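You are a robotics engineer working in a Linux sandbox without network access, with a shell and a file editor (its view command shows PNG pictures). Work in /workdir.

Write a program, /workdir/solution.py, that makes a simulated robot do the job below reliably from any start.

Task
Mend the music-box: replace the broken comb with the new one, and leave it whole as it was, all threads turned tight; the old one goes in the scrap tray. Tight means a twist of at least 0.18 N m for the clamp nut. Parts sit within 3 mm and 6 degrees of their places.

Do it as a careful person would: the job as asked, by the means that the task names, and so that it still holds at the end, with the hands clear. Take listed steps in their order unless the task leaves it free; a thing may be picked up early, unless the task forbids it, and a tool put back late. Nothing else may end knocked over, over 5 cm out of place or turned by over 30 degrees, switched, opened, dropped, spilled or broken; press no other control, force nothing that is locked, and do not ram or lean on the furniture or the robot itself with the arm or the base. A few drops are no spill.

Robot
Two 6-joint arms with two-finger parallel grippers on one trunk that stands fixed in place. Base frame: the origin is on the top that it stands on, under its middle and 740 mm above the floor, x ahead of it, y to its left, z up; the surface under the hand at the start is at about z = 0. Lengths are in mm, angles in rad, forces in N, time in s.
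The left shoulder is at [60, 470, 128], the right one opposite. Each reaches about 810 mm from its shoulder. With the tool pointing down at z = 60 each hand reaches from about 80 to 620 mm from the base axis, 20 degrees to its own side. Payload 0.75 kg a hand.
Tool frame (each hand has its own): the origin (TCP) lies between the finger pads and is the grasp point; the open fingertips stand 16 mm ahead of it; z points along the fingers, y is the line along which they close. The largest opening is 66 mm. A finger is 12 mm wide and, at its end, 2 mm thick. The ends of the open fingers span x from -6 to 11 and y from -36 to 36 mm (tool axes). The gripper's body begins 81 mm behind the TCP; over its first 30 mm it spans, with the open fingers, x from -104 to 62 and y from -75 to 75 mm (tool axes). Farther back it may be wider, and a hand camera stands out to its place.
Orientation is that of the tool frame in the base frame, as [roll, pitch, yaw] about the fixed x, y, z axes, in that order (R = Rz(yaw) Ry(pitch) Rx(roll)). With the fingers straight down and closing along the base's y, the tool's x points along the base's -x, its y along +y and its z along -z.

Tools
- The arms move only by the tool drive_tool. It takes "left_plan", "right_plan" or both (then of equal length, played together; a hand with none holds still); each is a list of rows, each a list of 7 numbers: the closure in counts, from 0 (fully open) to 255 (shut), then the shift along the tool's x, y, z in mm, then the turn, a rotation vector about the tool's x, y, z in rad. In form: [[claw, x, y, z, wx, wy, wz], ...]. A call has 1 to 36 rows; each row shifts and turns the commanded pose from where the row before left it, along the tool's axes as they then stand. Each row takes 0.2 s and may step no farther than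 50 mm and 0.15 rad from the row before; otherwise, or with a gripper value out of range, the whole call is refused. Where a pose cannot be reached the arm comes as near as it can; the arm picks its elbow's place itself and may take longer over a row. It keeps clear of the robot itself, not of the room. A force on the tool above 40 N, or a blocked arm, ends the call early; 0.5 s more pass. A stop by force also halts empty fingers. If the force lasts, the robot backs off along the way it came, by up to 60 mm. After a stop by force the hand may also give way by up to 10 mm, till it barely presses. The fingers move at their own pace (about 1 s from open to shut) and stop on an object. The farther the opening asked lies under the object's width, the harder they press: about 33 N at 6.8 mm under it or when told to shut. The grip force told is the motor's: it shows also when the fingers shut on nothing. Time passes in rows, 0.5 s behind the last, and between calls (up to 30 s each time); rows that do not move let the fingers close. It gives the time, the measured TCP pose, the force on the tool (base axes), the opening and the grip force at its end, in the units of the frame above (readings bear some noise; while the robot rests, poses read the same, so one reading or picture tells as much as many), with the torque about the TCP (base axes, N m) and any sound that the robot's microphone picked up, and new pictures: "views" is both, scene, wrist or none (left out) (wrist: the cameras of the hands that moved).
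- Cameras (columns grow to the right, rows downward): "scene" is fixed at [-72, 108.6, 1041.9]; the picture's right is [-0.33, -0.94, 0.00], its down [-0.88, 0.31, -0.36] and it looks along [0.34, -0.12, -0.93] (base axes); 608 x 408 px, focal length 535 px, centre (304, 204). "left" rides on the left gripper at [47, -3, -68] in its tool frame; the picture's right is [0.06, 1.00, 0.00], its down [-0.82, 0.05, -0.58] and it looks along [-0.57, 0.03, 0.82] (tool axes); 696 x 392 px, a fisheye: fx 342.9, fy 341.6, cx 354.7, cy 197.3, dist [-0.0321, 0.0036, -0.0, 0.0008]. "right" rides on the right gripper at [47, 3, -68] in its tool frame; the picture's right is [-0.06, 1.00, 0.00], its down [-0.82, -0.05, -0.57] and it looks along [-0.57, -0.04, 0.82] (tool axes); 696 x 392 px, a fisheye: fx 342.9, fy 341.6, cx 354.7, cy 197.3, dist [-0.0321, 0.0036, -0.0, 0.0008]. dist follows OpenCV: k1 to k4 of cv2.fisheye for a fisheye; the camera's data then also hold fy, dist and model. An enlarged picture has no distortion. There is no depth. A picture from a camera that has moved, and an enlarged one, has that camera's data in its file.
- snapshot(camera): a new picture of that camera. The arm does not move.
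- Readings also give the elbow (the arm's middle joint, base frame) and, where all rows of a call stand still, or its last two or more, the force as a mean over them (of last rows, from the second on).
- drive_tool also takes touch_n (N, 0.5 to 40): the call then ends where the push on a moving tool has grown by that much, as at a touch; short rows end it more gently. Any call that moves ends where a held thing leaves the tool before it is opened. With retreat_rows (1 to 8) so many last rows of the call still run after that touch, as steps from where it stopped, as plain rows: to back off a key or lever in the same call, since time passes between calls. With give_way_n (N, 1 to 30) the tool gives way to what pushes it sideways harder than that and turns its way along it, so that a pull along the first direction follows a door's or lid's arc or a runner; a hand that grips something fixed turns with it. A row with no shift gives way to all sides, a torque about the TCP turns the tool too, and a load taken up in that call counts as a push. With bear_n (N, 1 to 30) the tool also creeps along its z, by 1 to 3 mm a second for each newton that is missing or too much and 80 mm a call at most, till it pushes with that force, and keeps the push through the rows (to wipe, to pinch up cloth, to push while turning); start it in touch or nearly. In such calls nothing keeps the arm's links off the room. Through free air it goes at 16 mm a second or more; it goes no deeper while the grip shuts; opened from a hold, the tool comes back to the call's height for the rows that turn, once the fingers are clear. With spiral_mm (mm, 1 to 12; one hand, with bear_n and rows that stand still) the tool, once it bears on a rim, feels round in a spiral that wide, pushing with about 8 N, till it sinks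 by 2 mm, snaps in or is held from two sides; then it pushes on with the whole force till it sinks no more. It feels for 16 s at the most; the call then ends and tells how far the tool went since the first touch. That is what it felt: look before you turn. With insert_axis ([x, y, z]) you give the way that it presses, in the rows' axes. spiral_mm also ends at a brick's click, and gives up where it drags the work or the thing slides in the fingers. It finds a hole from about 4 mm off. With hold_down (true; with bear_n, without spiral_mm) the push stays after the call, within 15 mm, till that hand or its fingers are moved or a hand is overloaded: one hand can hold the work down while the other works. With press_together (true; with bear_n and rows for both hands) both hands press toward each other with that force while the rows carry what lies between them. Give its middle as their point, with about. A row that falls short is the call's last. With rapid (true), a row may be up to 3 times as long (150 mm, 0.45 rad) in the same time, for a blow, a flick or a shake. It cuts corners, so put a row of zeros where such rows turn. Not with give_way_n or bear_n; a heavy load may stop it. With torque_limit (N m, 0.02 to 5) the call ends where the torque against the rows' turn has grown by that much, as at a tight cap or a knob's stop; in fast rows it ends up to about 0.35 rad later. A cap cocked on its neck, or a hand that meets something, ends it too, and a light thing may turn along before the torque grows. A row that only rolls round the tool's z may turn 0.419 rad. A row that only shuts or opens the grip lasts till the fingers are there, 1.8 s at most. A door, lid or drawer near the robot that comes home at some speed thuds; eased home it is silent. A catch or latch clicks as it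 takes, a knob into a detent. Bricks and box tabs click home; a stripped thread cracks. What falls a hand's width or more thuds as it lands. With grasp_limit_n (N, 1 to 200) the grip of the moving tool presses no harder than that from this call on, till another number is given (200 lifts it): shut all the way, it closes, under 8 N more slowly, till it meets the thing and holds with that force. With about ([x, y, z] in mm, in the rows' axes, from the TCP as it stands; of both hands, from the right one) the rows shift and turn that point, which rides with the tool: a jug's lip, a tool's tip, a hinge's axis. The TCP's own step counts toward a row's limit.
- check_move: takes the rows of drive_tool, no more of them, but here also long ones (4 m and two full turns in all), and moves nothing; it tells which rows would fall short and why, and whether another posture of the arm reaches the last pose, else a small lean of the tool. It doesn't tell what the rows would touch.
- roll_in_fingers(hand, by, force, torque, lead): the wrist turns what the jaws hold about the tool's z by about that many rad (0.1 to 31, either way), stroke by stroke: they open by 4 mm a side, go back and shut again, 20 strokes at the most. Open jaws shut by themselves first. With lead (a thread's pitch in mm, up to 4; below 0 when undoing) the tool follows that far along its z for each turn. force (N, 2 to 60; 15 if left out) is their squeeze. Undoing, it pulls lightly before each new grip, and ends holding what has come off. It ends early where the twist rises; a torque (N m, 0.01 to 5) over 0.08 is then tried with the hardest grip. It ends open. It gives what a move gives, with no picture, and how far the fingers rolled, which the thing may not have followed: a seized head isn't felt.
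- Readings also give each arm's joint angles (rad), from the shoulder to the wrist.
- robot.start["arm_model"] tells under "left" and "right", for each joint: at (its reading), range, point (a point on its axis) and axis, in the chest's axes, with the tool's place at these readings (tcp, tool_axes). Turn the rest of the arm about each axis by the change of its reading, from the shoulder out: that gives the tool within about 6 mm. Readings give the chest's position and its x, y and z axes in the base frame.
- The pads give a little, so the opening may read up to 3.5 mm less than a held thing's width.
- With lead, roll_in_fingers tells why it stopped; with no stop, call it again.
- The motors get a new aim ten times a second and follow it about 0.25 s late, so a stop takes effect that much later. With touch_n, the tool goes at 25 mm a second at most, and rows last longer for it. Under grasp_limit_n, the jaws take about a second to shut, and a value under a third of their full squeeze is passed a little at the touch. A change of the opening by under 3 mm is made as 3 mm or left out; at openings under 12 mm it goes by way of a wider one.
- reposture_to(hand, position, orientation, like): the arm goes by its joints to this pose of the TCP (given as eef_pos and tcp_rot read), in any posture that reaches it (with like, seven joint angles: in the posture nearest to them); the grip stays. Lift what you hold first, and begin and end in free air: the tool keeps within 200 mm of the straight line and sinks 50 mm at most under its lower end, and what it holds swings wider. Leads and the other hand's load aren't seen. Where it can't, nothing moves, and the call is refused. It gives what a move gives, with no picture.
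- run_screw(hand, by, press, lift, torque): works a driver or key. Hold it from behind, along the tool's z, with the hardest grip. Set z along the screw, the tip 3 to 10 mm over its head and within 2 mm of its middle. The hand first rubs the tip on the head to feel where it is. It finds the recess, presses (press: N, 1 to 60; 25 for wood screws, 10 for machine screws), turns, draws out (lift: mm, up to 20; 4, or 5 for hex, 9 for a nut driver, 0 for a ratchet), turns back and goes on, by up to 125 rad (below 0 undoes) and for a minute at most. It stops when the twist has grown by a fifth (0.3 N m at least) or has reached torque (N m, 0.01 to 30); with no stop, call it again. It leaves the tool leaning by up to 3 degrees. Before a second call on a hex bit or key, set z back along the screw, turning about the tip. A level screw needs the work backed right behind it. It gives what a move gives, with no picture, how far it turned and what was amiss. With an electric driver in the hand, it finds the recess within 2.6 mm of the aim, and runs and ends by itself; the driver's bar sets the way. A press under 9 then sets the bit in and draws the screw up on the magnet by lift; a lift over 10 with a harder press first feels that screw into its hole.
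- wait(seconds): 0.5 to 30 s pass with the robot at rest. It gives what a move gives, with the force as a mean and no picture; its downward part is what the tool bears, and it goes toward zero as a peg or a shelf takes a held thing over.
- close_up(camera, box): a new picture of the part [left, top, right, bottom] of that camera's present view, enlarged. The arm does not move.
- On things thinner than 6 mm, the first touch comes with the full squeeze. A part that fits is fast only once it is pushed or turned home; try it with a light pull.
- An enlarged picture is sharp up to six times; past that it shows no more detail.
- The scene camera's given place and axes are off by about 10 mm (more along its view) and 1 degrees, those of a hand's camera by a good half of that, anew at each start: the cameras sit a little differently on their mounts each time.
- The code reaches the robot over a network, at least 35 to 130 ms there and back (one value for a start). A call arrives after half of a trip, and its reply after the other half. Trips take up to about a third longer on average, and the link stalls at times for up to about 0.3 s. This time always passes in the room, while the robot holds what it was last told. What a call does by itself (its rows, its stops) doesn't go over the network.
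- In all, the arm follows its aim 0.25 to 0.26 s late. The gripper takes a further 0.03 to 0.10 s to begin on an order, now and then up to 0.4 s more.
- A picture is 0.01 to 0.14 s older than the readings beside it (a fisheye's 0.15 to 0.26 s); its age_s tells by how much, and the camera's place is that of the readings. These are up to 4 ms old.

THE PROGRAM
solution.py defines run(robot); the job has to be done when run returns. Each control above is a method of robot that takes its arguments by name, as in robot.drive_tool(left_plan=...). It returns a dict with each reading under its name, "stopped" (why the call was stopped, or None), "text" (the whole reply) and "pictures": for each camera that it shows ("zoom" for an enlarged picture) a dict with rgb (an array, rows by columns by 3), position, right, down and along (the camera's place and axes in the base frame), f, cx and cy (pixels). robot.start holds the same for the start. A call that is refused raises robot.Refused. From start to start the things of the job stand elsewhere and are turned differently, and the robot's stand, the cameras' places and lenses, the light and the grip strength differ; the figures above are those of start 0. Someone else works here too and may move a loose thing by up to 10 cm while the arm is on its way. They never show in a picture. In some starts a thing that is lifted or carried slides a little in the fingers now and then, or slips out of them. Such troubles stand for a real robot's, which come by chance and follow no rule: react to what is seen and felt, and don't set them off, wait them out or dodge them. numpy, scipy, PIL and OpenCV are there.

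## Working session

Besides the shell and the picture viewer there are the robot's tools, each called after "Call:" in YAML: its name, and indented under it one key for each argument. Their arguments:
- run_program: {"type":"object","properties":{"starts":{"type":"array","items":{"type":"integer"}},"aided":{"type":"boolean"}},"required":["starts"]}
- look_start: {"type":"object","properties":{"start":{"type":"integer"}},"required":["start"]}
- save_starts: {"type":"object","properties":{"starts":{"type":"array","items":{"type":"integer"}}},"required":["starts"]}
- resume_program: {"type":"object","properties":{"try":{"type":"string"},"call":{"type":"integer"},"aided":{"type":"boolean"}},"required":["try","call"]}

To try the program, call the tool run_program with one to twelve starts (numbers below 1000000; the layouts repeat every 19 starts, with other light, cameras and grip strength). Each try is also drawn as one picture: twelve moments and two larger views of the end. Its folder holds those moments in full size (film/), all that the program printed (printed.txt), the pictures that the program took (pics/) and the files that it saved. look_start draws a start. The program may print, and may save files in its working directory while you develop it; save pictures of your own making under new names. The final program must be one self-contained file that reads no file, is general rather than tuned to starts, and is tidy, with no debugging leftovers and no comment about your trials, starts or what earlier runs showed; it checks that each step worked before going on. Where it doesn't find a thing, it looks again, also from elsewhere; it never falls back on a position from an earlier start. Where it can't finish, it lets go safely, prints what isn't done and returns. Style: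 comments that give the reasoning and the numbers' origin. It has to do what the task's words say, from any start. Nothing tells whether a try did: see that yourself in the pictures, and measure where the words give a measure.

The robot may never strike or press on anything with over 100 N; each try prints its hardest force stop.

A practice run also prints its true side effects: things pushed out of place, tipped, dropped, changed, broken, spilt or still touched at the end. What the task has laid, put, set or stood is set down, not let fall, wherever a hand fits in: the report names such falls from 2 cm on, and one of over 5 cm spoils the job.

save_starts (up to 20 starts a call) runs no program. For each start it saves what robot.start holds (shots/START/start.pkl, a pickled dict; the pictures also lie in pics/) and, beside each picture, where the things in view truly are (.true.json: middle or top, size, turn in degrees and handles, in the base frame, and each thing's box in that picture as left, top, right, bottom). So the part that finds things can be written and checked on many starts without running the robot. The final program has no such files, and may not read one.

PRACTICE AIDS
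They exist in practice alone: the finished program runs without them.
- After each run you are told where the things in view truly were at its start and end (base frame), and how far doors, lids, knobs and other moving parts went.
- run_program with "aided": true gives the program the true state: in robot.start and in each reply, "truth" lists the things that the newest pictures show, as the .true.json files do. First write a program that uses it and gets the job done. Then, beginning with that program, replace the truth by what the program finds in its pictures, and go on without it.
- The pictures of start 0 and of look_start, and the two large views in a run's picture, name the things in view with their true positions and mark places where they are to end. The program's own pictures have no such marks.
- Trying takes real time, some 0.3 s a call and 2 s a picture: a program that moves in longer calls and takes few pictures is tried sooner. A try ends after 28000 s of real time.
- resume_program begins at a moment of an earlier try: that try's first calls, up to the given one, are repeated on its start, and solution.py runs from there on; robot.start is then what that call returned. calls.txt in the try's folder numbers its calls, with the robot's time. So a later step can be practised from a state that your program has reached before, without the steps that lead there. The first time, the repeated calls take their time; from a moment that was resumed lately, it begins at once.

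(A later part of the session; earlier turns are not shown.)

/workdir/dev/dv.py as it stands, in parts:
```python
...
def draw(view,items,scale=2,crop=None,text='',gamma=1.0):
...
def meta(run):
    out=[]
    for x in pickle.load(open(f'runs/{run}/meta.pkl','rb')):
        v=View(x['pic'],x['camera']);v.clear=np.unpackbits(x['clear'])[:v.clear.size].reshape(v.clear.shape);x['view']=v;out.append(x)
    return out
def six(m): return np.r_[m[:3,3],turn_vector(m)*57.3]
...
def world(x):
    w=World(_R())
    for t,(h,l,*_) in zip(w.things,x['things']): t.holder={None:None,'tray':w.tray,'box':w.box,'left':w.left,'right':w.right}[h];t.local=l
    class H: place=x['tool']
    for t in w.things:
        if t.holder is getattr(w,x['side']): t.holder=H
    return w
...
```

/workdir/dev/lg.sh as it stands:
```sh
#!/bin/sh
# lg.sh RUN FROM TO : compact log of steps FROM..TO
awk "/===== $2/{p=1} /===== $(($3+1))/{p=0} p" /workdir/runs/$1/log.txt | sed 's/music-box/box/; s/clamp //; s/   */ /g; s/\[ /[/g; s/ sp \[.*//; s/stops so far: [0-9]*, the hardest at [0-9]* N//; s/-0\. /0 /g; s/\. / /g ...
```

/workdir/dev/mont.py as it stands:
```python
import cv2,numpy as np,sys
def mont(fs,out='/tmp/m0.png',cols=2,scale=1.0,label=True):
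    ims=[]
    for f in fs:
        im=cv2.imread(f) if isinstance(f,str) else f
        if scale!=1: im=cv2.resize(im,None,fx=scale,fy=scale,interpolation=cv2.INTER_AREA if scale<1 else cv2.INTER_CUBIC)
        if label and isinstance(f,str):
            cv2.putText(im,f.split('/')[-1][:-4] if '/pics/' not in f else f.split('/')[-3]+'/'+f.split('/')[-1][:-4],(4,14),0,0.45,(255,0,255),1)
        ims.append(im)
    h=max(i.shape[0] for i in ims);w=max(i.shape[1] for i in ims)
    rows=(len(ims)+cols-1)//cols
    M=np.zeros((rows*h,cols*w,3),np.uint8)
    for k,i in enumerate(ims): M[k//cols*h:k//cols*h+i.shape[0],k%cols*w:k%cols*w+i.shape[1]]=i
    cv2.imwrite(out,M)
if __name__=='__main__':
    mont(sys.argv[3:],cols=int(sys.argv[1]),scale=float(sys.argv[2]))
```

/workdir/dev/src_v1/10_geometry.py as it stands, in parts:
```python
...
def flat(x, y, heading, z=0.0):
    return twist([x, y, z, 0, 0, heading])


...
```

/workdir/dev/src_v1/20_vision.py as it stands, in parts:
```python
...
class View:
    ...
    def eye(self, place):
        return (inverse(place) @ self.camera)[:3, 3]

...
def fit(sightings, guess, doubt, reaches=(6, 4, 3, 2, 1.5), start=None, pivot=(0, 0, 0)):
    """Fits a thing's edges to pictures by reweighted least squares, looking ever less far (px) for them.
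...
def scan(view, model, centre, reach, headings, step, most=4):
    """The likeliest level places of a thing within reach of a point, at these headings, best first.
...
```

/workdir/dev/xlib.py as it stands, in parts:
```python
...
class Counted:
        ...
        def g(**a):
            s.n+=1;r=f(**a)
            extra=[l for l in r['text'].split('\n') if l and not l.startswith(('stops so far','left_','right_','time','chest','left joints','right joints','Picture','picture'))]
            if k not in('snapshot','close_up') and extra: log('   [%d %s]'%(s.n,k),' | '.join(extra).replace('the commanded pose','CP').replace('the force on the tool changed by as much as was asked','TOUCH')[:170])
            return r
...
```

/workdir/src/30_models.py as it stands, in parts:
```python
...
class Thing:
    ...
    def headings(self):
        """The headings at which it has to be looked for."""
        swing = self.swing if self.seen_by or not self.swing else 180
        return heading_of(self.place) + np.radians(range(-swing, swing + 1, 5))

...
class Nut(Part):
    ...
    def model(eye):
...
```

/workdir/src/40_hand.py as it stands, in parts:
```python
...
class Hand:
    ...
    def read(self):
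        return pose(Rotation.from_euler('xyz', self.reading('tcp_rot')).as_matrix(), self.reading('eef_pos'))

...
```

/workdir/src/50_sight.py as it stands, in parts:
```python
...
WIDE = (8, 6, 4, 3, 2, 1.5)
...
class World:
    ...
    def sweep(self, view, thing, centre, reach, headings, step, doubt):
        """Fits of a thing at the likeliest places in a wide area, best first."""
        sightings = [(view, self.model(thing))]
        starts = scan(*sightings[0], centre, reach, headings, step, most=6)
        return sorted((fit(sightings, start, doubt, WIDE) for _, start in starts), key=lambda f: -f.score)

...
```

```bash
cd /workdir; sh dev/lg.sh 029_start2 0 0 | head -18; for s in 6 7 9 10 11; do echo "--- $s"; sh dev/lg.sh 029_start$s 0 8 | grep -B4 -A3 "has slipped" ; done
```

```text
===== 0 find the box, the tray and the new comb
 #4 t=22 see l box 0.00 n=0 d [0 0 0 0 0 0.] tcp [-22.6 -5.4 198.4]
 #5 t=25 see l box 0.00 n=0 d [0 0 0 0 0 0.] tcp [-23.1 -8.1 196 ]
 #6 t=28 see l box 0.00 n=0 d [0 0 0 0 0 0.] tcp [24 9.7 196.1]
 #7 t=36 see r box 0.00 n=0 d [0 0 0 0 0 0.] tcp [-22.9 -8.6 200.3]
 #8 t=40 see r box 0.00 n=0 d [0 0 0 0 0 0.] tcp [-27.2 -5.3 197.9]
 #9 t=44 see r box 0.00 n=0 d [0 0 0 0 0 0.] tcp [-5.3 -11.5 198.1]
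 #10 t=48 see r box 0.00 n=0 d [0 0 0 0 0 0.] tcp [-19.1 -8.9 203.5]
 #11 t=53 see r box 0.00 n=0 d [0 0 0 0 0 0.] tcp [-7.6 -23.8 200.5]
 #12 t=56 see r box 0.00 n=0 d [0 0 0 0 0 0.] tcp [-18.8 -18.1 196.9]
 #13 t=65 see l box 0.00 n=0 d [0 0 0 0 0 0.] tcp [-8.6 26.8 199.3]
 #14 t=69 see l box 0.00 n=0 d [0 0 0 0 0 0.] tcp [-18.7 17.7 194 ]
 #15 t=73 see l box 0.00 n=0 d [0 0 0 0 0 0.] tcp [-7.4 7.5 198.6]
 #16 t=77 see l box 0.00 n=0 d [0 0 0 0 0 0.] tcp [-23 16.7 200.8]
 #17 t=81 see l box 0.00 n=0 d [0 0 0 0 0 0.] tcp [-21.2 8.9 201.7]
 #18 t=85 see l box 0.00 n=0 d [0 0 0 0 0 0.] tcp [-29.4 3.9 198.4]
!!!! Trouble: the box is nowhere to be seen.
 #19 t=93 see l box 0.00 n=0 d [0 0 0 0 0 0.] tcp [-23.4 -12 199.5]
--- 6
 nestle broken comb [-2.12 0.19 0.5 -1.25 0.48 -0.63] F [1.9 -4.3 14 ] T [0.29 0.04 0.2 ] z 60.7
 #44 t=427 held l broken comb 0.73 n=69 [0.7 -0.1 -0.4 -1 -0.2 -0.7] gap 24.5
 #45 t=432 held l broken comb 0.69 n=70 [0.7 0.1 -0.5 0 -0.7 -0.7] gap 24.5
 [281 drive_tool] stopped in row 8 (left hand): the held thing left the tool; CP is now the measured one
!!!! Trouble: the broken comb has slipped out of the left hand.
 #46 t=442 see l box 0.73 n=296 d [-0.7 -1.4 0.6 0.7 0 -0.7] tcp [-75.8 -13.4 187.6]
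 #46 t=442 fallen l broken comb 0.67 n=101 [278.3 -97.3 41.6 0.1 -0.3 -65.5]
 #47 t=448 see l box 0.87 n=428 d [0.3 -1.9 0.2 0.1 0.2 0.3] tcp [-120.4 -39 198.3]
--- 7
 #55 t=470 held r new comb 0.50 n=60 [1.7 -0.2 -3.2 -0.9 -3.6 0.9] gap 24.9
 #55 t=470 see r box 0.76 n=85 d [-0.1 0.1 0 0.1 0 0.1] tcp [62.5 -36.3 89.8]
 holes new comb [-1.32 0.01 25.28 -1.34 -0.24 27.05] F [1.2 7.4 -1.2] T [-0.46 0.08 0.02] z 89.8
 [322 drive_tool] stopped in row 4 (right hand): the held thing left the tool; CP is now the measured one
!!!! Trouble: the new comb has slipped out of the right hand.
 #57 t=480 see r box 0.64 n=201 d [-1 0.4 -3.8 -0.4 0.3 0.8] tcp [25.2 -17.8 209.5]
 #57 t=480 fallen r new comb 0.81 n=119 [233.5 24.9 54.6 -13.3 1.1 -108.1]
 #58 t=494 see l box 0.64 n=256 d [-7.4 1.7 -1.2 0.3 -0.4 -0.4] tcp [-75.9 -34.8 199.9]
--
 [383 drive_tool] the left tool went since the first touch: [-2.4, -1.2, -24.9] | stopped in row 2 (left hand): it sank and bears again, or is held from two sid
 #74 t=562 held l new comb 0.69 n=78 [1.7 -0.3 0.1 0.6 -3.8 -1.3] gap 24.3
 #74 t=562 see l box 0.40 n=50 d [2.2 0.2 2.5 0.4 -1.4 0.1] tcp [-60.3 -37.2 58.7]
 [386 drive_tool] stopped in row 8 (left hand): the held thing left the tool; CP is now the measured one
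!!!! Trouble: the new comb has slipped out of the left hand.
 #75 t=570 see l box 0.56 n=165 d [-29.3 -18.4 1.8 0.4 -1.9 -1 ] tcp [-18.1 1.1 204.5]
 #75 t=570 fallen l new comb 0.69 n=86 [231 -15.8 40.6 -0.2 -2 -113.3]
===== 6 put back the bar
--- 9
 pull box [2.4] F [-1.5 -2.4 -6.8] T [0.23 -0.16 0 ] z 93.5
 pull box [3.2] F [0.3 -0.1 -6.2] T [0.23 -0.14 0.07] z 94.3
 pull box [5.] F [1.7 1 -6.7] T [0.26 -0.23 0.03] z 96.1
 [178 drive_tool] stopped in row 10 (right hand): the held thing left the tool; CP is now the measured one
!!!! Trouble: the right nut has slipped out of the right hand.
 #16 t=275 see r box 0.81 n=330 d [-1.3 3.2 -0.6 1 -0.1 1.9] tcp [80.3 -28.5 203.3]
 #16 t=275 fallen r right nut 0.64 n=48 [310.4 -138.8 20.2 -1.7 -0.6 55 ]
===== 3 take off the bar
--- 10
 down bar [-0.44 0.81 -0.88 0.15 0.09 0.03] F [0.7 -1.1 3.4] T [0.34 0.12 -0.02] z 70.9
 #28 t=379 held l bar 0.75 n=89 [-1 0 0.2 -0.1 -0.6 0.1] gap 21.5
 #29 t=383 held l bar 0.59 n=73 [-0.9 -0.6 -0.7 -2.2 0.3 -0.2] gap 21.5
 [249 drive_tool] stopped in row 6 (left hand): the held thing left the tool; CP is now the measured one
!!!! Trouble: the bar has slipped out of the left hand.
 #30 t=393 see l box 0.65 n=235 d [-1 -1 -0.1 0.5 0 -1 ] tcp [-24 -35.1 202.4]
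 #30 t=393 fallen l bar 0.79 n=106 [252.2 -26.4 50 -3.1 0.4 71.3]
 #31 t=400 see l box 0.71 n=410 d [1.6 -1.6 1.2 -0.2 0.1 0.5] tcp [-117.4 -35.1 202.8]
--- 11
 #94 t=778 held l left nut 0.63 n=45 [0.3 -0.1 2.2 -0.1 0 0 ] gap 24.1
 #95 t=782 held l left nut 0.63 n=45 [0.3 0 2.1 0 0 0 ] gap 24.1
 #96 t=788 held l left nut 0.68 n=48 [0.7 0.1 1.7 0.1 0 0 ] gap 24.1
 [532 drive_tool] stopped in row 5 (left hand): the held thing left the tool; CP is now the measured one
!!!! Trouble: the left nut has slipped out of the left hand.
 #97 t=797 see l box 0.86 n=373 d [1.1 3.1 -1.5 0 0.6 2 ] tcp [-50.1 -47.4 211.1]
 #97 t=797 fallen l left nut 0.54 n=39 [261.7 40.2 43.8 -12.8 6.8 -46.6]
 #98 t=800 see l box 0.87 n=253 d [-0.1 -0.1 0.3 0.3 0 -0.6] tcp [-97.2 1.2 192.4]
```

```bash
cd /workdir && cat > /tmp/a.py <<'E'
exec(open('/workdir/dev/dv.py').read())
M=meta('029_start2')
for i in (4,5,6):
    x=M[i];w=world(x);v=x['view'];g=w.box.place
    print(six(g))
    f=w.sweep(v,w.box,g[:3,3],130,w.box.headings(),3.0,[20,20,12,.06,.06,.1])
    print([(round(a.score,2),a.count,len(w.model(w.box)(v.eye(a.place))),six(a.place).round(0)) for a in f[:2]])
    x['fits']=[(0,f[0].place,f[0].score)]
    x['im']=draw(v,[(w.model(w.box),f[0].place)],.8)
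cv2.imwrite('/tmp/m0.png',np.hstack([M[i]['im'] for i in (4,5,6)]))
E
python /tmp/a.py
```

```text
[213.73 108.76   0.     0.     0.   -88.48]
[(np.float64(0.41), 145, 488, array([195., 110.,  -1.,   0.,  -2.,  93.])), (np.float64(0.37), 116, 476, array([194., 143.,  -1.,   1.,  -1.,  93.]))]
[213.73 108.77   0.     0.     0.   -88.48]
[(np.float64(0.45), 161, 488, array([196., 109.,  -0.,   0.,  -2.,  93.])), (np.float64(0.31), 130, 493, array([198.,  71.,   0.,  -1.,  -1.,  93.]))]
[214.   108.7    0.     0.     0.    91.56]
[(np.float64(0.41), 146, 488, array([196., 110.,  -0.,   0.,  -2.,  93.])), (np.float64(0.29), 117, 493, array([198.,  68.,  -0.,  -1.,  -0.,  92.]))]
```

View /tmp/m0.png

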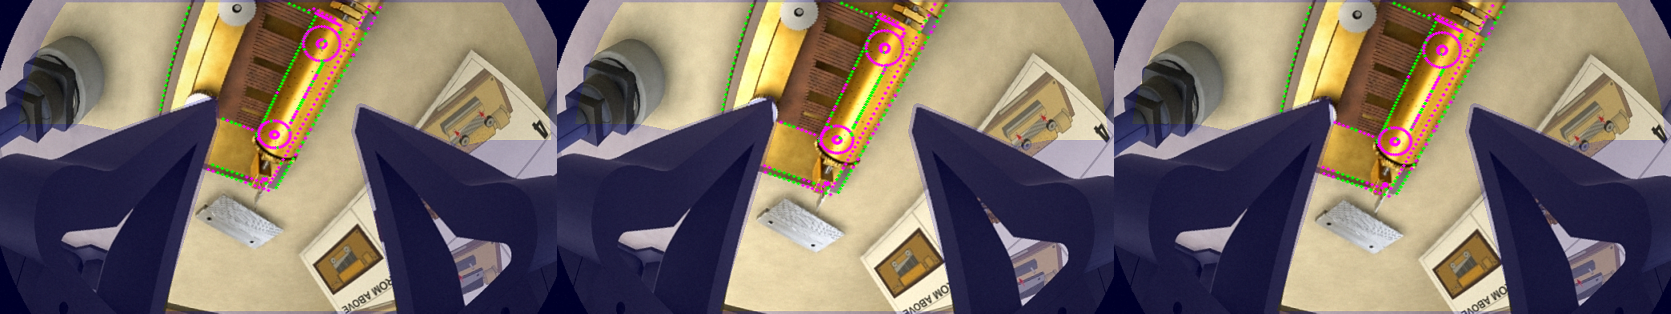

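```bash
cd /workdir && cat > /tmp/a.py <<'E'
exec(open('/workdir/dev/dv.py').read())
M=meta('029_start2');ims=[]
for i in (4,):
    x=M[i];w=world(x);v=x['view'];g=w.box.place;m=w.model(w.box)
    for s,p in scan(v,m,g[:3,3],130,w.box.headings(),3.0,most=10):
        f=fit([(v,m)],p,[20,20,12,.06,.06,.1],WIDE);print(round(s,2),six(p).round(0),round(f.score,2),f.count,six(f.place).round(0))
    p=flat(196,110,math.radians(-87))
    f=fit([(v,m)],p,[20,20,12,.06,.06,.1],(12,)+WIDE);print(round(f.score,2),f.count,six(f.place).round(0))
    ims.append(draw(v,[(m,f.place)],1.6,crop=(150,0,520,300)))
cv2.imwrite('/tmp/m0.png',np.hstack(ims))
E
python /tmp/a.py
```

```text
0.67 [196. 109.   0.   0.   0.  92.] 0.41 145 [195. 110.  -1.   0.  -2.  93.]
0.58 [199.  70.   0.   0.   0.  92.] 0.33 129 [197.  69.  -1.  -1.  -1.  93.]
0.57 [196. 142.   0.   0.   0.  92.] 0.37 116 [194. 143.  -1.   1.  -1.  93.]
0.54 [190. 112.   0.   0.   0. -83.] 0.34 69 [195. 109.  -1.   3.  -1. -87.]
0.51 [199. 118.   0.   0.   0.  82.] 0.15 72 [200. 119.  -3.  -1.  -1.  82.]
0.49 [280. 154.   0.   0.   0. -78.] 0.17 68 [278. 156.   2.   1.   2. -79.]
0.49 [205. 160.   0.   0.   0.  87.] 0.26 70 [198. 161.  15.   8.   1.  92.]
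0.49 [190. 106.   0.   0.   0. 102.] 0.2 72 [192. 108.  -5.  -3.  -2.  99.]
0.49 [199. 130.   0.   0.   0.  97.] 0.15 59 [196. 133.   9.   1.  -1.  97.]
0.49 [205. 187.   0.   0.   0.  87.] 0.13 42 [201. 187.   8.   4.   0.  89.]
0.75 191 [196. 109.  -1.  -3.   4. -87.]
```

View /tmp/m0.png

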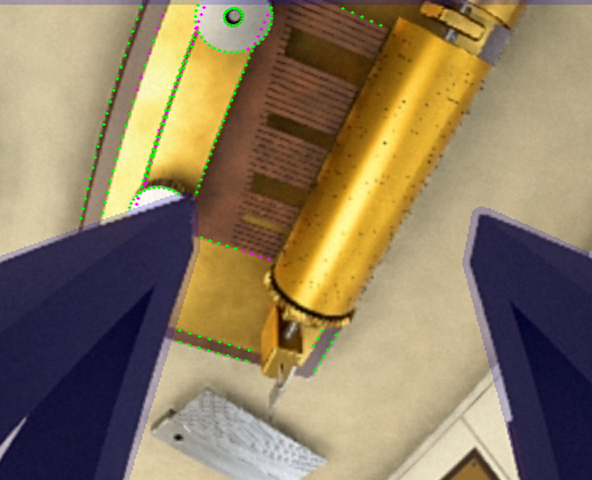

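```bash
cd /workdir && ls runs/029_start10 | head -20; sed -n '246,251p' runs/029_start10/calls.txt | cut -c1-250; cat runs/029_start10/printed.txt | head; ls runs/029_start10/film; sh dev/lg.sh 029_start10 1 1 | head -24
```

```text
calls.txt
cp_0.pkl
cp_1.pkl
cp_2.pkl
cp_3.pkl
cp_4.pkl
cp_5.pkl
film
film.png
log.txt
meta.pkl
pics
printed.txt
solution.py
246 382.2 s drive_tool
247 383.4 s wait
248 383.5 s snapshot
249 385.8 s drive_tool
250 387.0 s drive_tool
251 388.8 s drive_tool
[1@52] Trouble: the jaws shut to 0.0 mm on the left nut.
[3@249] Trouble: the clamp bar has slipped out of the left hand.
[5@373] Trouble: the jaws shut to 0.0 mm on the new comb.
[5@417] Trouble: the jaws shut to 0.0 mm on the new comb.
[5@458] Trouble: the jaws shut to 0.0 mm on the new comb.
[5@502] Trouble: the jaws shut to 0.0 mm on the new comb.
[5@546] Trouble: the jaws shut to 0.0 mm on the new comb.
[5@587] Trouble: the jaws shut to 0.0 mm on the new comb.
[5@587] GAVE UP
00_0s.png
01_27s.png
02_54s.png
03_91s.png
04_131s.png
05_189s.png
06_292s.png
07_407s.png
08_542s.png
09_636s.png
10_742s.png
11_824s.png
===== 1 take off the left nut
 #7 t=47 see l box 0.74 n=351 d [-13.2 -6.6 -2.1 -2.3 1.4 0.1] tcp [-57.5 -38.9 188.8]
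 #7 t=47 part l left nut 0.80 n=56 [0 -0.1 0.4 0 0 0 ]
 #8 t=51 see l box 0.74 n=307 d [0.2 0.6 -0.5 0.3 0.3 0.3] tcp [-39.9 -35.7 134.3]
 #8 t=51 part l left nut 0.78 n=55 [0 0 -0.1 0 0 0 ]
 #9 t=55 see l box 0.71 n=263 d [0.5 0.3 0.1 0 0 0.3] tcp [-42.6 -35.3 94.6]
 #9 t=55 part l left nut 0.74 n=52 [0 -0.1 0.2 0 0 0 ]
 down left nut [-0.7 0.65 -0.32 0.02 -0.14 -0.08] F [0.5 -2 4.4] T [0.31 0.23 0 ] z 80.8
 regrip left nut [-3.08 -0.27 3.78] F [2.4 -4.9 2.4] T [0.31 0.13 0 ] z 76.7
 stroke left nut [4.59 0.73 23.5 ] F [0.8 -4.9 -1.8] T [0.35 0.44 0.03] z 77.0
 regrip left nut [-24.38 -5.27 2.21] F [8.6 -2.1 -1.6] T [0.2 0.15 0.38] z 79.0
!!!! Trouble: the jaws shut to 0.0 mm on the left nut.
 #10 t=78 see l box 0.75 n=248 d [-4.8 -2.8 -0.3 0.1 0.4 -0.4] tcp [-44.4 -40.2 98.2]
 #10 t=78 part l left nut 0.69 n=49 [0.1 0 0.7 0 0 0 ]
 #11 t=86 see l box 0.73 n=309 d [-0.1 -0.2 0.1 0.1 -0.4 -0.3] tcp [-43.2 -35.6 136.1]
 #11 t=86 part l left nut 0.75 n=53 [0.1 0 0.2 0 0 0 ]
 #12 t=91 see l box 0.72 n=277 d [0 0 0 0.1 0 0.2] tcp [-40.3 -34.1 100 ]
 #12 t=91 part l left nut 0.77 n=54 [0.1 -0.1 0.3 0 0 0 ]
 #13 t=95 see l box 0.71 n=257 d [0.3 -0.1 0.2 0 0.1 0 ] tcp [-41.8 -36.1 94.8]
 #13 t=95 part l left nut 0.71 n=50 [0 -0.1 0.3 0 0 0 ]
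 down left nut [-0.29 -0.74 -1.33 0.56 -0.17 0.18] F [2.1 -1.6 4.8] T [0.31 0.22 0.02] z 81.8
 regrip left nut [-1.93 2.59 1.97] F [1.2 -2.6 2.4] T [0.12 0.1 0.02] z 78.5
 stroke left nut [4.6 0.73 23 ] F [-1.9 0.1 0.4] T [0.39 0.17 -0.06] z 77.8
 regrip left nut [1.07 4.79 3.81] F [-2.7 4.7 -1.6] T [-0.28 -0.16 -0.03] z 77.4
```

```bash
cd /workdir && sh dev/lg.sh 029_start10 5 5 | head -28; echo; sh dev/lg.sh 029_start9 5 5 | head -16;  sh dev/lg.sh 029_start17 5 5 | grep -E "nestle|held|!!!" | head -14
```

```text
===== 5 fit the new comb
 #51 t=516 see r new comb 0.88 n=123 d [-3.3 -0.6 2.7 0.6 0.1 0.5] tcp [58.5 -20.6 155.1]
 #52 t=519 see r new comb 0.87 n=110 d [-0.6 1.7 -0.8 -0.4 0 -0.3] tcp [68.5 -17.5 61.4]
 #53 t=523 see r new comb 0.86 n=105 d [0 0.5 0 0.1 -0.1 0.2] tcp [72.6 -20.5 33.8]
 [342 drive_tool] right hand out of reach, approached as far as the arm can: row 1 (row 1: the arm would meet the robot's body; short by 11.0 mm and 0.052 rad)
 #54 t=525 see r new comb 0.89 n=106 d [-0.2 -0.1 -0.1 0 0 0 ] tcp [69.5 -24.4 35.7]
 #55 t=529 see r new comb 0.85 n=104 d [0.2 0 0 0 0.1 0 ] tcp [66.7 -17.1 35.5]
 [348 drive_tool] right hand out of reach, approached as far as the arm can: row 1 (row 1: the arm would meet the robot's body; short by 5.0 mm and 0.017 rad)
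 #56 t=531 see r new comb 0.85 n=102 d [-0.1 -0.1 0 -0.1 0.1 0.1] tcp [63.3 -23.4 41.1]
 #57 t=535 see r new comb 0.86 n=105 d [-0.1 0.1 0.1 0.2 0 0 ] tcp [67.1 -18.6 34.8]
 #58 t=539 see r new comb 0.90 n=109 d [0.2 0.2 -0.1 0 -0.1 -0.2] tcp [72 -20.4 33.5]
 #59 t=542 see r new comb 0.86 n=104 d [0 -0.1 0.2 0 0 0.2] tcp [71.5 -20.1 30.9]
 nestle new comb [9.38 -0.92 -13.52 0.25 0.6 -1.22] F [1.6 -0.4 4.3] T [-0.15 0.14 0.06] z 30.9
 #60 t=546 see r new comb 0.87 n=105 d [-0.1 0.1 -0.2 0 -0.1 -0.1] tcp [71.5 -20.7 30.4]
 nestle new comb [9.3 -0.34 -13.04 0.11 0.61 -1.18] F [1.1 -0.9 2.9] T [-0.19 0.13 0.03] z 30.4
 #61 t=550 see r new comb 0.88 n=106 d [-0.1 -0.1 -0.1 -0.1 0 0 ] tcp [71.4 -21.2 30 ]
 nestle new comb [9.25 0.22 -12.61 0.06 0.56 -1.14] F [0.7 -0.7 2.7] T [-0.08 0.05 0.02] z 30.0
 #62 t=554 see r new comb 0.86 n=104 d [0.1 0.1 -0.2 -0.1 0.2 0.2] tcp [71.3 -21.2 29.5]
 nestle new comb [9.08 0.21 -12.1 -0.13 0.46 -1.24] F [0.2 -1.2 2.8] T [-0.11 0.05 0.07] z 29.5
!!!! Trouble: the jaws shut to 0.0 mm on the new comb.
 #63 t=568 see r new comb 0.87 n=120 d [-0.2 -0.8 1.6 0 -0.1 0.2] tcp [64.1 -21.9 151.4]
 #64 t=571 see r new comb 0.88 n=117 d [0.4 0.7 -0.8 -0.2 0 -0.2] tcp [64.9 -15.4 67.7]
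 #65 t=575 see r new comb 0.83 n=101 d [0.2 -0.1 -0.1 0.2 -0.1 -0.1] tcp [72.3 -20 35.2]
 [386 drive_tool] right hand out of reach, approached as far as the arm can: row 1 (row 1: the arm would meet the robot's body; short by 12.0 mm and 0.035 rad)
 #66 t=577 see r new comb 0.75 n=91 d [0.1 -0.2 0.1 0 0 0.1] tcp [69.7 -22.9 36.9]
 #67 t=581 see r new comb 0.79 n=97 d [-0.2 0.1 0.1 0.1 0 0 ] tcp [68 -19.3 35.2]
 #68 t=586 see r new comb 0.81 n=99 d [0 0 0 0.1 0 0 ] tcp [71.3 -19.1 31.5]
 [395 drive_tool] right hand out of reach, approached as far as the arm can: row 1 (row 1: the arm would meet the robot's body; short by 14.0 mm and 0.052 rad)

===== 5 fit the new comb
 #39 t=401 see r new comb 0.88 n=129 d [2.2 1.2 0 -0.3 0.3 -0.7] tcp [46.5 3.6 152.6]
 #40 t=404 see r new comb 0.88 n=111 d [0.9 2.2 -0.7 0.3 -0.5 -1.1] tcp [67.4 -16.7 61 ]
 [274 drive_tool] right hand out of reach, approached as far as the arm can: row 4 (row 4: the arm would meet the robot's body; short by 10.0 mm and 0.052 rad)
 #41 t=407 see r new comb 0.86 n=102 d [0.7 0.7 -0.6 0 0.2 -0.1] tcp [66 -24.3 44.9]
 [277 drive_tool] right hand out of reach, approached as far as the arm can: row 4 (row 4: the arm would meet the robot's body; short by 8.0 mm and 0.052 rad)
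 #42 t=409 see r new comb 0.80 n=95 d [-0.3 0.3 -0.4 -0.1 0.1 0 ] tcp [66.1 -23.6 42.8]
 [280 drive_tool] right hand out of reach, approached as far as the arm can: row 4 (row 4: the arm would meet the robot's body; short by 8.0 mm and 0.052 rad)
 #43 t=412 see r new comb 0.82 n=97 d [0.1 -0.5 0 0 0.1 0 ] tcp [65.9 -25 43.1]
 [283 drive_tool] right hand out of reach, approached as far as the arm can: row 4 (row 4: the arm would meet the robot's body; short by 4.0 mm and 0.017 rad)
 #44 t=414 see r new comb 0.83 n=96 d [-0.3 0.1 -0.3 0.1 0 -0.1] tcp [68.7 -20.9 43.4]
 [286 drive_tool] right hand out of reach, approached as far as the arm can: row 4 (row 4: the arm would meet the robot's body; short by 4.0 mm and 0.017 rad)
 #45 t=417 see r new comb 0.84 n=98 d [0 0.1 0.1 0 -0.1 0 ] tcp [68.1 -21 43 ]
 [289 drive_tool] right hand out of reach, approached as far as the arm can: row 5 (row 5: the arm would meet the robot's body; short by 7.0 mm and 0.035 rad)
 #46 t=420 see r new comb 0.80 n=94 d [-0.2 0.1 0 0 0 0.1] tcp [70.5 -18.1 41.6]
 [292 drive_tool] right hand out of reach, approached as far as the arm can: row 3 (row 3: the arm would meet the robot's body; short by 3.0 mm and 0.0 rad)
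 nestle new comb [4.96 -0.61 -3.97 0.33 -0.16 0.02] F [-0.4 0.3 4.8] T [-0.19 0.19 -0.01] z 21.2
 nestle new comb [0.14 0.88 1.53 -0.33 0.4 -0.34] F [-10.4 -9.9 12.7] T [0.33 -0.01 0.16] z 15.5
 nestle new comb [-1.73 -0.85 -2.56 -0.17 -1.5 -0.47] F [0.7 1.6 -5.3] T [-0.07 0.11 0 ] z 19.5
 nestle new comb [-0.25 0.51 1.85 -0.09 0.66 -0.19] F [-7.2 -7.7 11.4] T [0.34 -0.05 0.09] z 15.1
 #51 t=476 held r new comb 0.62 n=70 [-1.9 0 -1.6 1.6 -1.6 -1.2] gap 25.7
 #52 t=480 held r new comb 0.29 n=37 [-1.8 0.1 -1.6 2.2 -0.3 0.3] gap 25.7
!!!! Trouble: the new comb does not hang well in the fingers.
 nestle new comb [3.97 -1.21 -4.13 0.1 -0.2 -0.03] F [0.9 0.4 4.9] T [-0.19 0.2 -0.02] z 21.3
!!!! Trouble: the new comb does not show between the fingers.
 nestle new comb [2.78 -0.85 -4.16 -0.08 -0.12 0.12] F [0.7 1.1 4.5] T [-0.16 0.23 -0.1 ] z 21.3
 nestle new comb [-1.35 -2.12 0.25 0.25 -0.45 -0.72] F [-4.3 -4.5 2.7] T [-0.14 0.17 -0.01] z 16.7
 #65 t=540 held r new comb 0.60 n=66 [-1.1 -0.1 0.1 1.6 -1.1 -0.1] gap 24.4
 #66 t=544 held r new comb 0.74 n=79 [-1 -0.2 0.1 1.3 -1.2 -0.3] gap 24.4
 nestle new comb [4.93 0.18 -2.26 -0.38 -0.1 0.18] F [0.7 -0.1 4.5] T [-0.25 0.22 0.03] z 19.5
```

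```bash
cd /workdir && sh dev/lg.sh 029_start9 7 7 | head -16; sh dev/lg.sh 029_start7 7 8 | grep -vE "pull|regrip|stroke| see . box" | sed 's/ T \[[^]]*\]//; s/; CP.*//' | head -75
```

```text
===== 7 tighten the right nut
 #83 t=609 see r box 0.78 n=353 d [-2.2 2.2 -1.9 0 0.2 1.1] tcp [86.7 -32.1 202.4]
 #83 t=609 part r right nut 0.57 n=41 [46.9 1.8 -33.8 0 0 104.4]
 #84 t=612 see r box 0.64 n=265 d [0.6 0.9 -0.1 0 -0.3 -1.1] tcp [89.1 -31 99.3]
 #84 t=612 part r right nut 0.34 n=30 [49.3 2.5 -33.8 0 0 104.4]
 #85 t=616 see r box 0.75 n=375 d [-0.7 0.7 -0.1 -0.1 0.4 1 ] tcp [113.4 -30.1 191.7]
 #85 t=616 part r right nut 0.44 n=36 [48.3 1.8 -33.8 0 0 104.4]
 #86 t=618 see r box 0.68 n=287 d [0.8 -0.4 -0.1 0.2 -0.4 -0.9] tcp [89.1 -30.3 100.8]
 #86 t=618 part r right nut 0.24 n=23 [48.1 2.3 -33.8 0 0 104.4]
 #87 t=621 see r box 0.75 n=382 d [-0.7 0.6 -0.1 0 0.5 0.9] tcp [115.7 -29.6 189.5]
 #87 t=621 part r right nut 0.46 n=38 [48.7 1.8 -33.8 0 0 104.4]
 #88 t=624 see r box 0.64 n=274 d [0.6 0.1 0.3 -0.1 -0.5 -1 ] tcp [89.6 -30 103 ]
 #88 t=624 part r right nut 0.28 n=25 [48.3 2.5 -33.8 0 0 104.4]
 #89 t=627 see r box 0.79 n=394 d [-0.6 0.8 -0.1 0 0.5 0.9] tcp [114.1 -30.9 189.8]
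 #89 t=627 part r right nut 0.58 n=45 [48.5 1.9 -33.8 0 0 104.4]
 #90 t=630 see r box 0.67 n=277 d [0.3 -0.7 -0.2 0.3 -0.4 -0.8] tcp [90 -27.5 102.7]
===== 7 tighten the right nut
 #107 t=730 part r right nut 0.78 n=55 [52.8 -1.7 -33.8 0 0 0 ]
 #108 t=733 part r right nut 0.78 n=55 [52.9 -1.6 -33.8 0 0 0 ]
 #109 t=737 part r right nut 0.72 n=51 [53.1 -1.7 -33.8 0 0 0 ]
 #110 t=741 part r right nut 0.68 n=48 [53 -1.7 -33.8 0 0 0 ]
 #111 t=746 part r right nut 0.77 n=54 [53 -1.8 -33.8 0 0 0 ]
 down right nut [-0.35 0.09 -0.83 -0.24 0.04 -0.05] F [-0.6 0.8 4.5] z 47.5
 #112 t=750 held r right nut 0.69 n=49 [-0.3 0 -0.5 0.1 0.1 0 ] gap 23.7
 #113 t=754 held r right nut 0.67 n=48 [-0.1 0.2 -0.9 0.1 0.2 0 ] gap 23.7
 #114 t=759 held r right nut 0.56 n=43 [0.2 0.2 -1 0.2 0.2 0 ] gap 23.7
 #115 t=762 held r right nut 0.55 n=42 [0.2 0.1 -1.1 0.2 0 0 ] gap 23.7
 holes right nut [7.1 -1.64 37.25] F [-4 -10.5 -2.3] z 118.8
 #116 t=766 held r right nut 0.59 n=45 [0.2 0.2 -1.1 0.1 0.1 0 ] gap 23.7
 holes right nut [-3.05 0.92 13.7 ] F [0.8 1.9 3.8] z 95.3
 #117 t=770 held r right nut 0.64 n=47 [0.1 0.1 -0.9 0.2 0.2 0 ] gap 23.7
 holes right nut [0.59 -0.43 6.52] F [2.6 6.6 1 ] z 87.9
 #118 t=774 held r right nut 0.57 n=43 [0.2 0.2 -1 0.2 0 0 ] gap 23.7
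 holes right nut [-0.34 0.26 15.33] F [0.5 1.3 1.8] z 96.8
 #119 t=778 held r right nut 0.63 n=47 [0.2 0.2 -1 0.3 0.1 0 ] gap 23.7
 holes right nut [0.49 -0.91 12.12] F [1.2 4.2 2.5] z 93.6
 #120 t=782 held r right nut 0.55 n=41 [0.2 0.2 -1.1 0.1 0 0 ] gap 23.7
 holes right nut [-0.54 0.16 12.68] F [0.9 0.8 1.7] z 94.3
 [538 drive_tool] stopped in row 11 (right hand): TOUCH
 #121 t=796 held r right nut 0.54 n=39 [1.7 0.2 -1.2 -0.1 0 0 ] gap 23.4
 holes right nut [2.76 0.77 13.45] F [-0.6 -2.7 -4.8] z 95.1
 #122 t=800 held r right nut 0.60 n=43 [1.7 0.1 -1.1 -0.2 0.1 0 ] gap 23.4
 holes right nut [-1.72 -0.11 18.85] F [0 -1 -0.5] z 100.5
 #123 t=804 held r right nut 0.62 n=44 [1.8 0.2 -1.3 -0.1 -0.2 0 ] gap 23.4
 holes right nut [-1.21 -0.39 15.96] F [0 0 4.9] z 97.8
 #124 t=808 held r right nut 0.56 n=40 [1.6 0.1 -0.9 -0.1 0 0 ] gap 23.4
 holes right nut [1.5 0.22 10.74] F [-3.1 -5.5 0.1] z 92.1
 #125 t=812 held r right nut 0.60 n=43 [1.7 0.1 -1.1 -0.2 0 0 ] gap 23.4
 holes right nut [-0.88 -0.4 11.81] F [1.5 1.7 4.3] z 93.5
 [561 drive_tool] stopped in row 10 (right hand): TOUCH
 #126 t=826 held r right nut 0.57 n=41 [1.5 0 -0.7 -0.2 -0.1 0 ] gap 23.4
 holes right nut [1.82 1.82 16.3 ] F [0.5 1.5 -4.1] z 97.5
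 #127 t=830 held r right nut 0.60 n=43 [1.6 0 -0.9 -0.4 0 0 ] gap 23.4
 holes right nut [-1.83 0.63 16.12] F [2.1 6.7 0.5] z 97.5
 #128 t=834 held r right nut 0.62 n=44 [1.8 0.1 -1.3 -0.5 0.1 0 ] gap 23.4
 holes right nut [-0.87 0.62 16.53] F [1.1 2.2 3.6] z 98.4
 #129 t=838 held r right nut 0.57 n=41 [1.8 0.1 -1.2 -0.5 0.1 0 ] gap 23.4
 holes right nut [-0.26 -0.48 12.59] F [0.8 0.4 2.6] z 94.3
 [582 drive_tool] stopped in row 11 (right hand): TOUCH
 #130 t=851 held r right nut 0.55 n=40 [2.4 0 -3.7 -0.4 -0.2 0 ] gap 23.4
 holes right nut [2.27 -1.18 12.05] F [-0.2 2.8 -3.2] z 96.2
 #131 t=855 held r right nut 0.50 n=36 [2 0.1 -3.2 -0.4 -0.1 0 ] gap 23.4
 holes right nut [-1.58 -0.97 17.97] F [1.3 6.6 1.8] z 101.6
 #132 t=859 held r right nut 0.51 n=37 [2.3 0.1 -3.7 -0.5 -0.2 0 ] gap 23.4
 holes right nut [0.36 0.65 13.94] F [0.4 2.9 2.9] z 98.1
 [599 drive_tool] stopped in row 12 (right hand): TOUCH
 #133 t=875 held r right nut 0.47 n=35 [2.3 0 -3.6 -0.4 -0.2 0 ] gap 23.4
 holes right nut [1.56 1.49 15.66] F [2.1 5.8 -2.7] z 99.8
 #134 t=879 held r right nut 0.54 n=39 [2.2 0 -3.3 -0.3 -0.3 0 ] gap 23.4
 holes right nut [-1.51 0.1 16.79] F [1.7 9.6 1.4] z 100.6
 #135 t=883 held r right nut 0.50 n=36 [2.3 0.1 -3.5 -0.4 -0.2 0 ] gap 23.4
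 holes right nut [-1.03 -1.01 18.49] F [1.6 1.5 1.9] z 102.5
 #136 t=887 held r right nut 0.51 n=37 [2.1 0 -3.2 -0.4 0 0 ] gap 23.4
 holes right nut [-1.54 0.14 13.07] F [1.4 2 3.8] z 96.7
 #137 t=891 held r right nut 0.51 n=37 [2.4 0 -3.7 -0.4 -0.3 0 ] gap 23.4
 holes right nut [0.27 -0.41 10.49] F [0.8 1.5 4 ] z 94.7
 [624 drive_tool] stopped in row 9 (right hand): TOUCH
 #138 t=906 held r right nut 0.56 n=41 [2.4 0 -3.7 -0.4 -0.2 0 ] gap 23.4
 holes right nut [5.66 -1.08 14.3 ] F [1.5 4.7 -2.2] z 98.5
 #139 t=910 held r right nut 0.54 n=39 [1.7 0 -2.6 -0.3 -0.1 0 ] gap 23.4
 holes right nut [-2.14 0.17 20.88] F [1.2 3.9 0.9] z 103.9
 #140 t=914 held r right nut 0.44 n=32 [2 0.1 -3.1 -0.4 -0.2 0 ] gap 23.4
 holes right nut [-0.27 -0.05 12.84] F [-0.5 0.1 0.9] z 96.5
 [642 drive_tool] stopped in row 11 (right hand): TOUCH
!!!! Trouble: the right nut does not catch on its thread.
 [651 drive_tool] stopped in row 32 (right hand): TOUCH
 set down right nut [-0.24] F [-0.3 -0.8 -0.9] z 23.4
 #141 t=940 see r right nut 0.78 n=55 d [0.9 1.7 0.7 0.5 0.3 0 ] tcp [2.2 0.6 55.7]
 #142 t=944 see r right nut 0.81 n=57 d [0.7 0.1 1.4 0.1 -0.2 0 ] tcp [1.3 0.5 155 ]
 #143 t=946 see r right nut 0.80 n=56 d [-1.2 -0.2 -1.3 0 0.1 0 ] tcp [-4.9 -1 66.3]
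 #144 t=950 see r right nut 0.78 n=55 d [0.1 0.1 -0.8 0 0 0 ] tcp [0.9 -0.4 37.2]
```

```bash
cd /workdir && sh dev/lg.sh 029_start7 7 7 | grep -A8 -E "^ .538 " | sed 's/ T \[[^]]*\]//; s/; CP.*//'; sh dev/lg.sh 029_start7 8 8 | sed 's/ T \[[^]]*\]//; s/; CP.*//' | grep -vE " see . box" | head -42; for s in 1 5 6 12 17 11; do echo "== $s"; sh dev/lg.sh 029_start$s 7 8 | grep -E "holes|TOUCH|pull|!!!" | awk '/holes/{h=$0;next}/TOUCH/{printf "\n%s\n   ",substr(h,1,45);next}{printf "%s %s%s | ",$3,$(NF-6),""}' ; echo; done | grep -v '^$' | cut -c1-200
```

```text
 [538 drive_tool] stopped in row 11 (right hand): TOUCH
 pull box [0.2] F [-2.1 -8.9 -2.5] z 87.4
 pull box [1.] F [-1.3 -8.3 -3.3] z 88.2
 pull box [1.8] F [-0.8 -6.1 -4.7] z 89.0
 pull box [3.6] F [-0.6 -1.7 -4.1] z 90.8
 #121 t=796 held r right nut 0.54 n=39 [1.7 0.2 -1.2 -0.1 0 0 ] gap 23.4
 #121 t=796 see r box 0.71 n=215 d [-0.1 0.2 0.2 -0.1 0 0 ] tcp [44.1 -35.7 95.1]
 holes right nut [2.76 0.77 13.45] F [-0.6 -2.7 -4.8] z 95.1
 #122 t=800 held r right nut 0.60 n=43 [1.7 0.1 -1.1 -0.2 0.1 0 ] gap 23.4
===== 8 tighten the left nut
 #159 t=1153 part l left nut 0.20 n=18 [-63.3 0 -33.8 0 0 -0.2]
 #160 t=1156 part l left nut 0.16 n=15 [-58.3 0.8 -33.8 0 0 -0.2]
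 #161 t=1158 part l left nut 0.27 n=23 [-59 -12.9 -33.8 0 0 -0.2]
 #162 t=1162 part l left nut 0.26 n=21 [-65.4 0.2 -33.8 0 0 -0.2]
 #163 t=1165 part l left nut 0.22 n=19 [-59.9 -10.7 -33.8 0 0 -0.2]
!!!! Trouble: the left nut is not where it was.
 #164 t=1169 see l scrap tray 0.91 n=169 d [2.3 -3.9 1.3 -0.4 0.2 0.4] tcp [-243.4 27.9 207 ]
 #164 t=1169 fallen l left nut 0.34 n=26 [318.1 34.8 42.7 -1.8 1.4 -113.2]
 #165 t=1172 see l scrap tray 0.92 n=193 d [-0.6 -1.7 0.7 -0.3 0 0.1] tcp [-180.7 32.4 197.1]
 #165 t=1172 fallen l left nut 0.36 n=28 [233.8 97.4 43.1 -0.1 -2.1 -113.2]
 #166 t=1175 see l scrap tray 0.87 n=93 d [-1.8 -0.8 0.5 0 0.1 0.2] tcp [-317.5 19.7 204.7]
 #166 t=1175 fallen l left nut 0.24 n=20 [318.8 25.7 25.3 -1.6 -0.5 -113.2]
 #167 t=1178 see l scrap tray 0.89 n=208 d [2.5 1.5 3.3 -0.3 0.3 -0.3] tcp [-254.6 94 196.6]
 #167 t=1178 fallen l left nut 0.31 n=25 [291.6 38 69.5 1.9 1.3 -113.2]
 #168 t=1186 see r left nut 0.00 n=0 d [0 0 0 0 0 0.] tcp [-19.6 -11.6 199.7]
 #169 t=1189 see r left nut 0.00 n=0 d [0 0 0 0 0 0.] tcp [-27.4 -4.9 199.4]
 #170 t=1192 see r left nut 0.00 n=0 d [0 0 0 0 0 0.] tcp [-4.6 -10.3 197 ]
 #171 t=1196 see r left nut 0.00 n=0 d [0 0 0 0 0 0.] tcp [-21.7 -11.7 203.1]
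 #172 t=1199 see r left nut 0.00 n=0 d [0 0 0 0 0 0.] tcp [-6.1 -23 199.1]
 #173 t=1202 see r left nut 0.10 n=10 d [-3.1 0.4 -2.1 0 0.7 0.1] tcp [-21.6 -15.9 196.8]
 #174 t=1210 see l left nut 0.00 n=0 d [0 0 0 0 0 0.] tcp [-6.2 25.2 200.4]
 #175 t=1213 see l left nut 0.05 n=5 d [12.1 6.6 1.7 1.3 -2.5 0.6] tcp [-7 24.1 196.7]
 #176 t=1216 see l left nut 0.00 n=0 d [0 0 0 0 0 0.] tcp [-7.6 8.9 197.6]
 #177 t=1219 see l left nut 0.00 n=0 d [0 0 0 0 0 0.] tcp [-22.7 13.9 199.6]
 #178 t=1223 see l left nut 0.03 n=4 d [8 1.5 2 0.3 -1.7 0.2] tcp [-13.3 10.8 203.2]
 #179 t=1226 see l left nut 0.00 n=0 d [0 0 0 0 0 0.] tcp [-28.7 5 197.2]
!!!! Trouble: the left nut is nowhere to be seen.
 #180 t=1229 see l scrap tray 0.64 n=40 d [-0.3 2.5 0.6 0.5 0.2 0.1] tcp [81.8 -91.1 201.2]
 #180 t=1229 fallen l left nut 0.20 n=14 [314.1 294.2 -0.5 0.7 0 0 ]
 #181 t=1232 see l scrap tray 0.63 n=48 d [-2.8 1 -2 -0.1 -0.2 0.1] tcp [147 -85.1 196.5]
 #181 t=1232 fallen l left nut 0.15 n=12 [297.4 302 0.2 0.4 -0.6 0 ]
 #182 t=1235 see l scrap tray 0.74 n=35 d [0.6 -1 0.1 -0.1 -0.2 -0.1] tcp [11.4 -93.6 201.3]
 #182 t=1235 fallen l left nut 0.21 n=14 [344.8 415.3 -0.5 -0.6 0.2 0 ]
 #183 t=1238 see l scrap tray 0.75 n=130 d [2.4 0.5 1.7 0.2 0.5 -0.1] tcp [72.7 -22.7 201 ]
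 #183 t=1238 fallen l left nut 0.12 n=12 [301 356.7 3 0.3 0.4 0 ]
 #184 t=1244 see r left nut 0.00 n=0 d [0 0 0 0 0 0.] tcp [-23.8 -10.5 200.6]
 #185 t=1247 see r left nut 0.00 n=0 d [0 0 0 0 0 0.] tcp [-26.1 -6.9 197.6]
 #186 t=1251 see r left nut 0.00 n=0 d [0 0 0 0 0 0.] tcp [-6.1 -9.9 201 ]
 #187 t=1254 see r left nut 0.00 n=0 d [0 0 0 0 0 0.] tcp [-19 -12.2 197.5]
 #188 t=1257 see r left nut 0.00 n=0 d [0 0 0 0 0 0.] tcp [-7.7 -23.3 199.8]
 #189 t=1260 see r left nut 0.10 n=10 d [-1.7 9.2 0.6 1.9 0.4 0.4] tcp [-22.5 -8.9 201.8]
== 1
 holes right nut [0.28 -0.15 13.22] F [1.4 0.
   [0.] -0.2] | [0.] -5.1] | [0.] ] | [0.2] -12.3] | [0.] T | 
 holes left nut [0.96 0.35 11.95] F [1.2 -2.3
   [0.1] -3.6] | [0.1] -8.6] | [0.2] -12.9] | [0.2] -13.3] | 
== 5
 holes right nut [0.22 0.25 10.37] F [0.6 2.4
   [0.] -6.3] | [0.1] -8.8] | [0.2] T | [0.4] -13.6] | 
 holes left nut [-0.04 0.14 10.28] F [1.6 -3.
   [0.1] -1.7] | [0.1] -8.2] | [0.1] -9.3] | [0.1] -12.6] | [0.2] -16.2] | 
== 6
 holes right nut [-0.14 -0.4 9.77] F [1.7 2.1
   [0.] -4.4] | [0.1] -9.1] | [0.2] -12.4] | [0.1] -15.2] | 
 holes left nut [-0.63 -0.22 11.3 ] F [2.8 5.
   [0.] -4.1] | [0.1] ] | [0.1] -10.2] | [-0.2] -12.8] | [0.2] T | 
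== 12
 holes right nut [-0.17 -0.52 11.36] F [1.3 5
   [0.4] -1.6] | [1.1] -2.8] | [2.6] -1.9] | [2.8] -4.4] | [4.9] -5.4] | 
 holes right nut [-0.33 -0.17 12.29] F [-0.3 
   [0.] -3.4] | [0.] -8.8] | [0.] -10.7] | [0.2] -14.3] | 
 holes left nut [0.12 0.02 12.61] F [1.5 -3.6
   [0.] -6.1] | [0.] -8.4] | [0.] -11.6] | [0.] -14.2] | 
== 17
 holes right nut [0.51 -0.26 11.44] F [0.4 4.
   [0.] -3.7] | [0.] -9.2] | [0.] -12.5] | [0.] -13.3] | 
 holes left nut [-0.52 -0.74 10.78] F [0.9 -5
   [-0.1] -1.3] | [0.4] -3.4] | [0.6] -4.2] | [1.4] -5.3] | [3.4] -5.6] | [5.1] T | 
 holes left nut [0.26 0.57 12.1 ] F [1.5 -2.1
   [0.1] -4.2] | [1.1] -2.9] | [1.4] -4.8] | [3.3] -5.6] | [4.] -4.7] | 
 holes left nut [0.2 0.34 14.74] F [0.2 -2.5 
   [-0.6] -1.2] | [-0.1] -4.8] | [1.4] T | [1.7] -4.2] | [3.4] -5.7] | [4.7] T | 
 holes left nut [-0.64 0.11 9.58] F [1.8 -3.9
   [0.] -3.6] | [0.] -9.1] | [0.1] -11.5] | [0.1] -14.6] | 
== 11
 holes right nut [0.58 -0.68 10.15] F [2.5 5.
   [0.] 1.1] | [0.] -4.8] | [0.1] -12.3] | [0.1] -14.9] | the has | the left | the left | the left | the left | the left | awk: cmd. line:1: (FILENAME=- FNR=22) fatal: attempt to access field -4
awk: cmd. line:1: (FILENAME=- FNR=20) fatal: attempt to access field -4
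awk: cmd. line:1: (FILENAME=- FNR=22) fatal: attempt to access field -4
awk: cmd. line:1: (FILENAME=- FNR=28) fatal: attempt to access field -4
awk: cmd. line:1: (FILENAME=- FNR=51) fatal: attempt to access field -4
awk: cmd. line:1: (FILENAME=- FNR=16) fatal: attempt to access field -3
```

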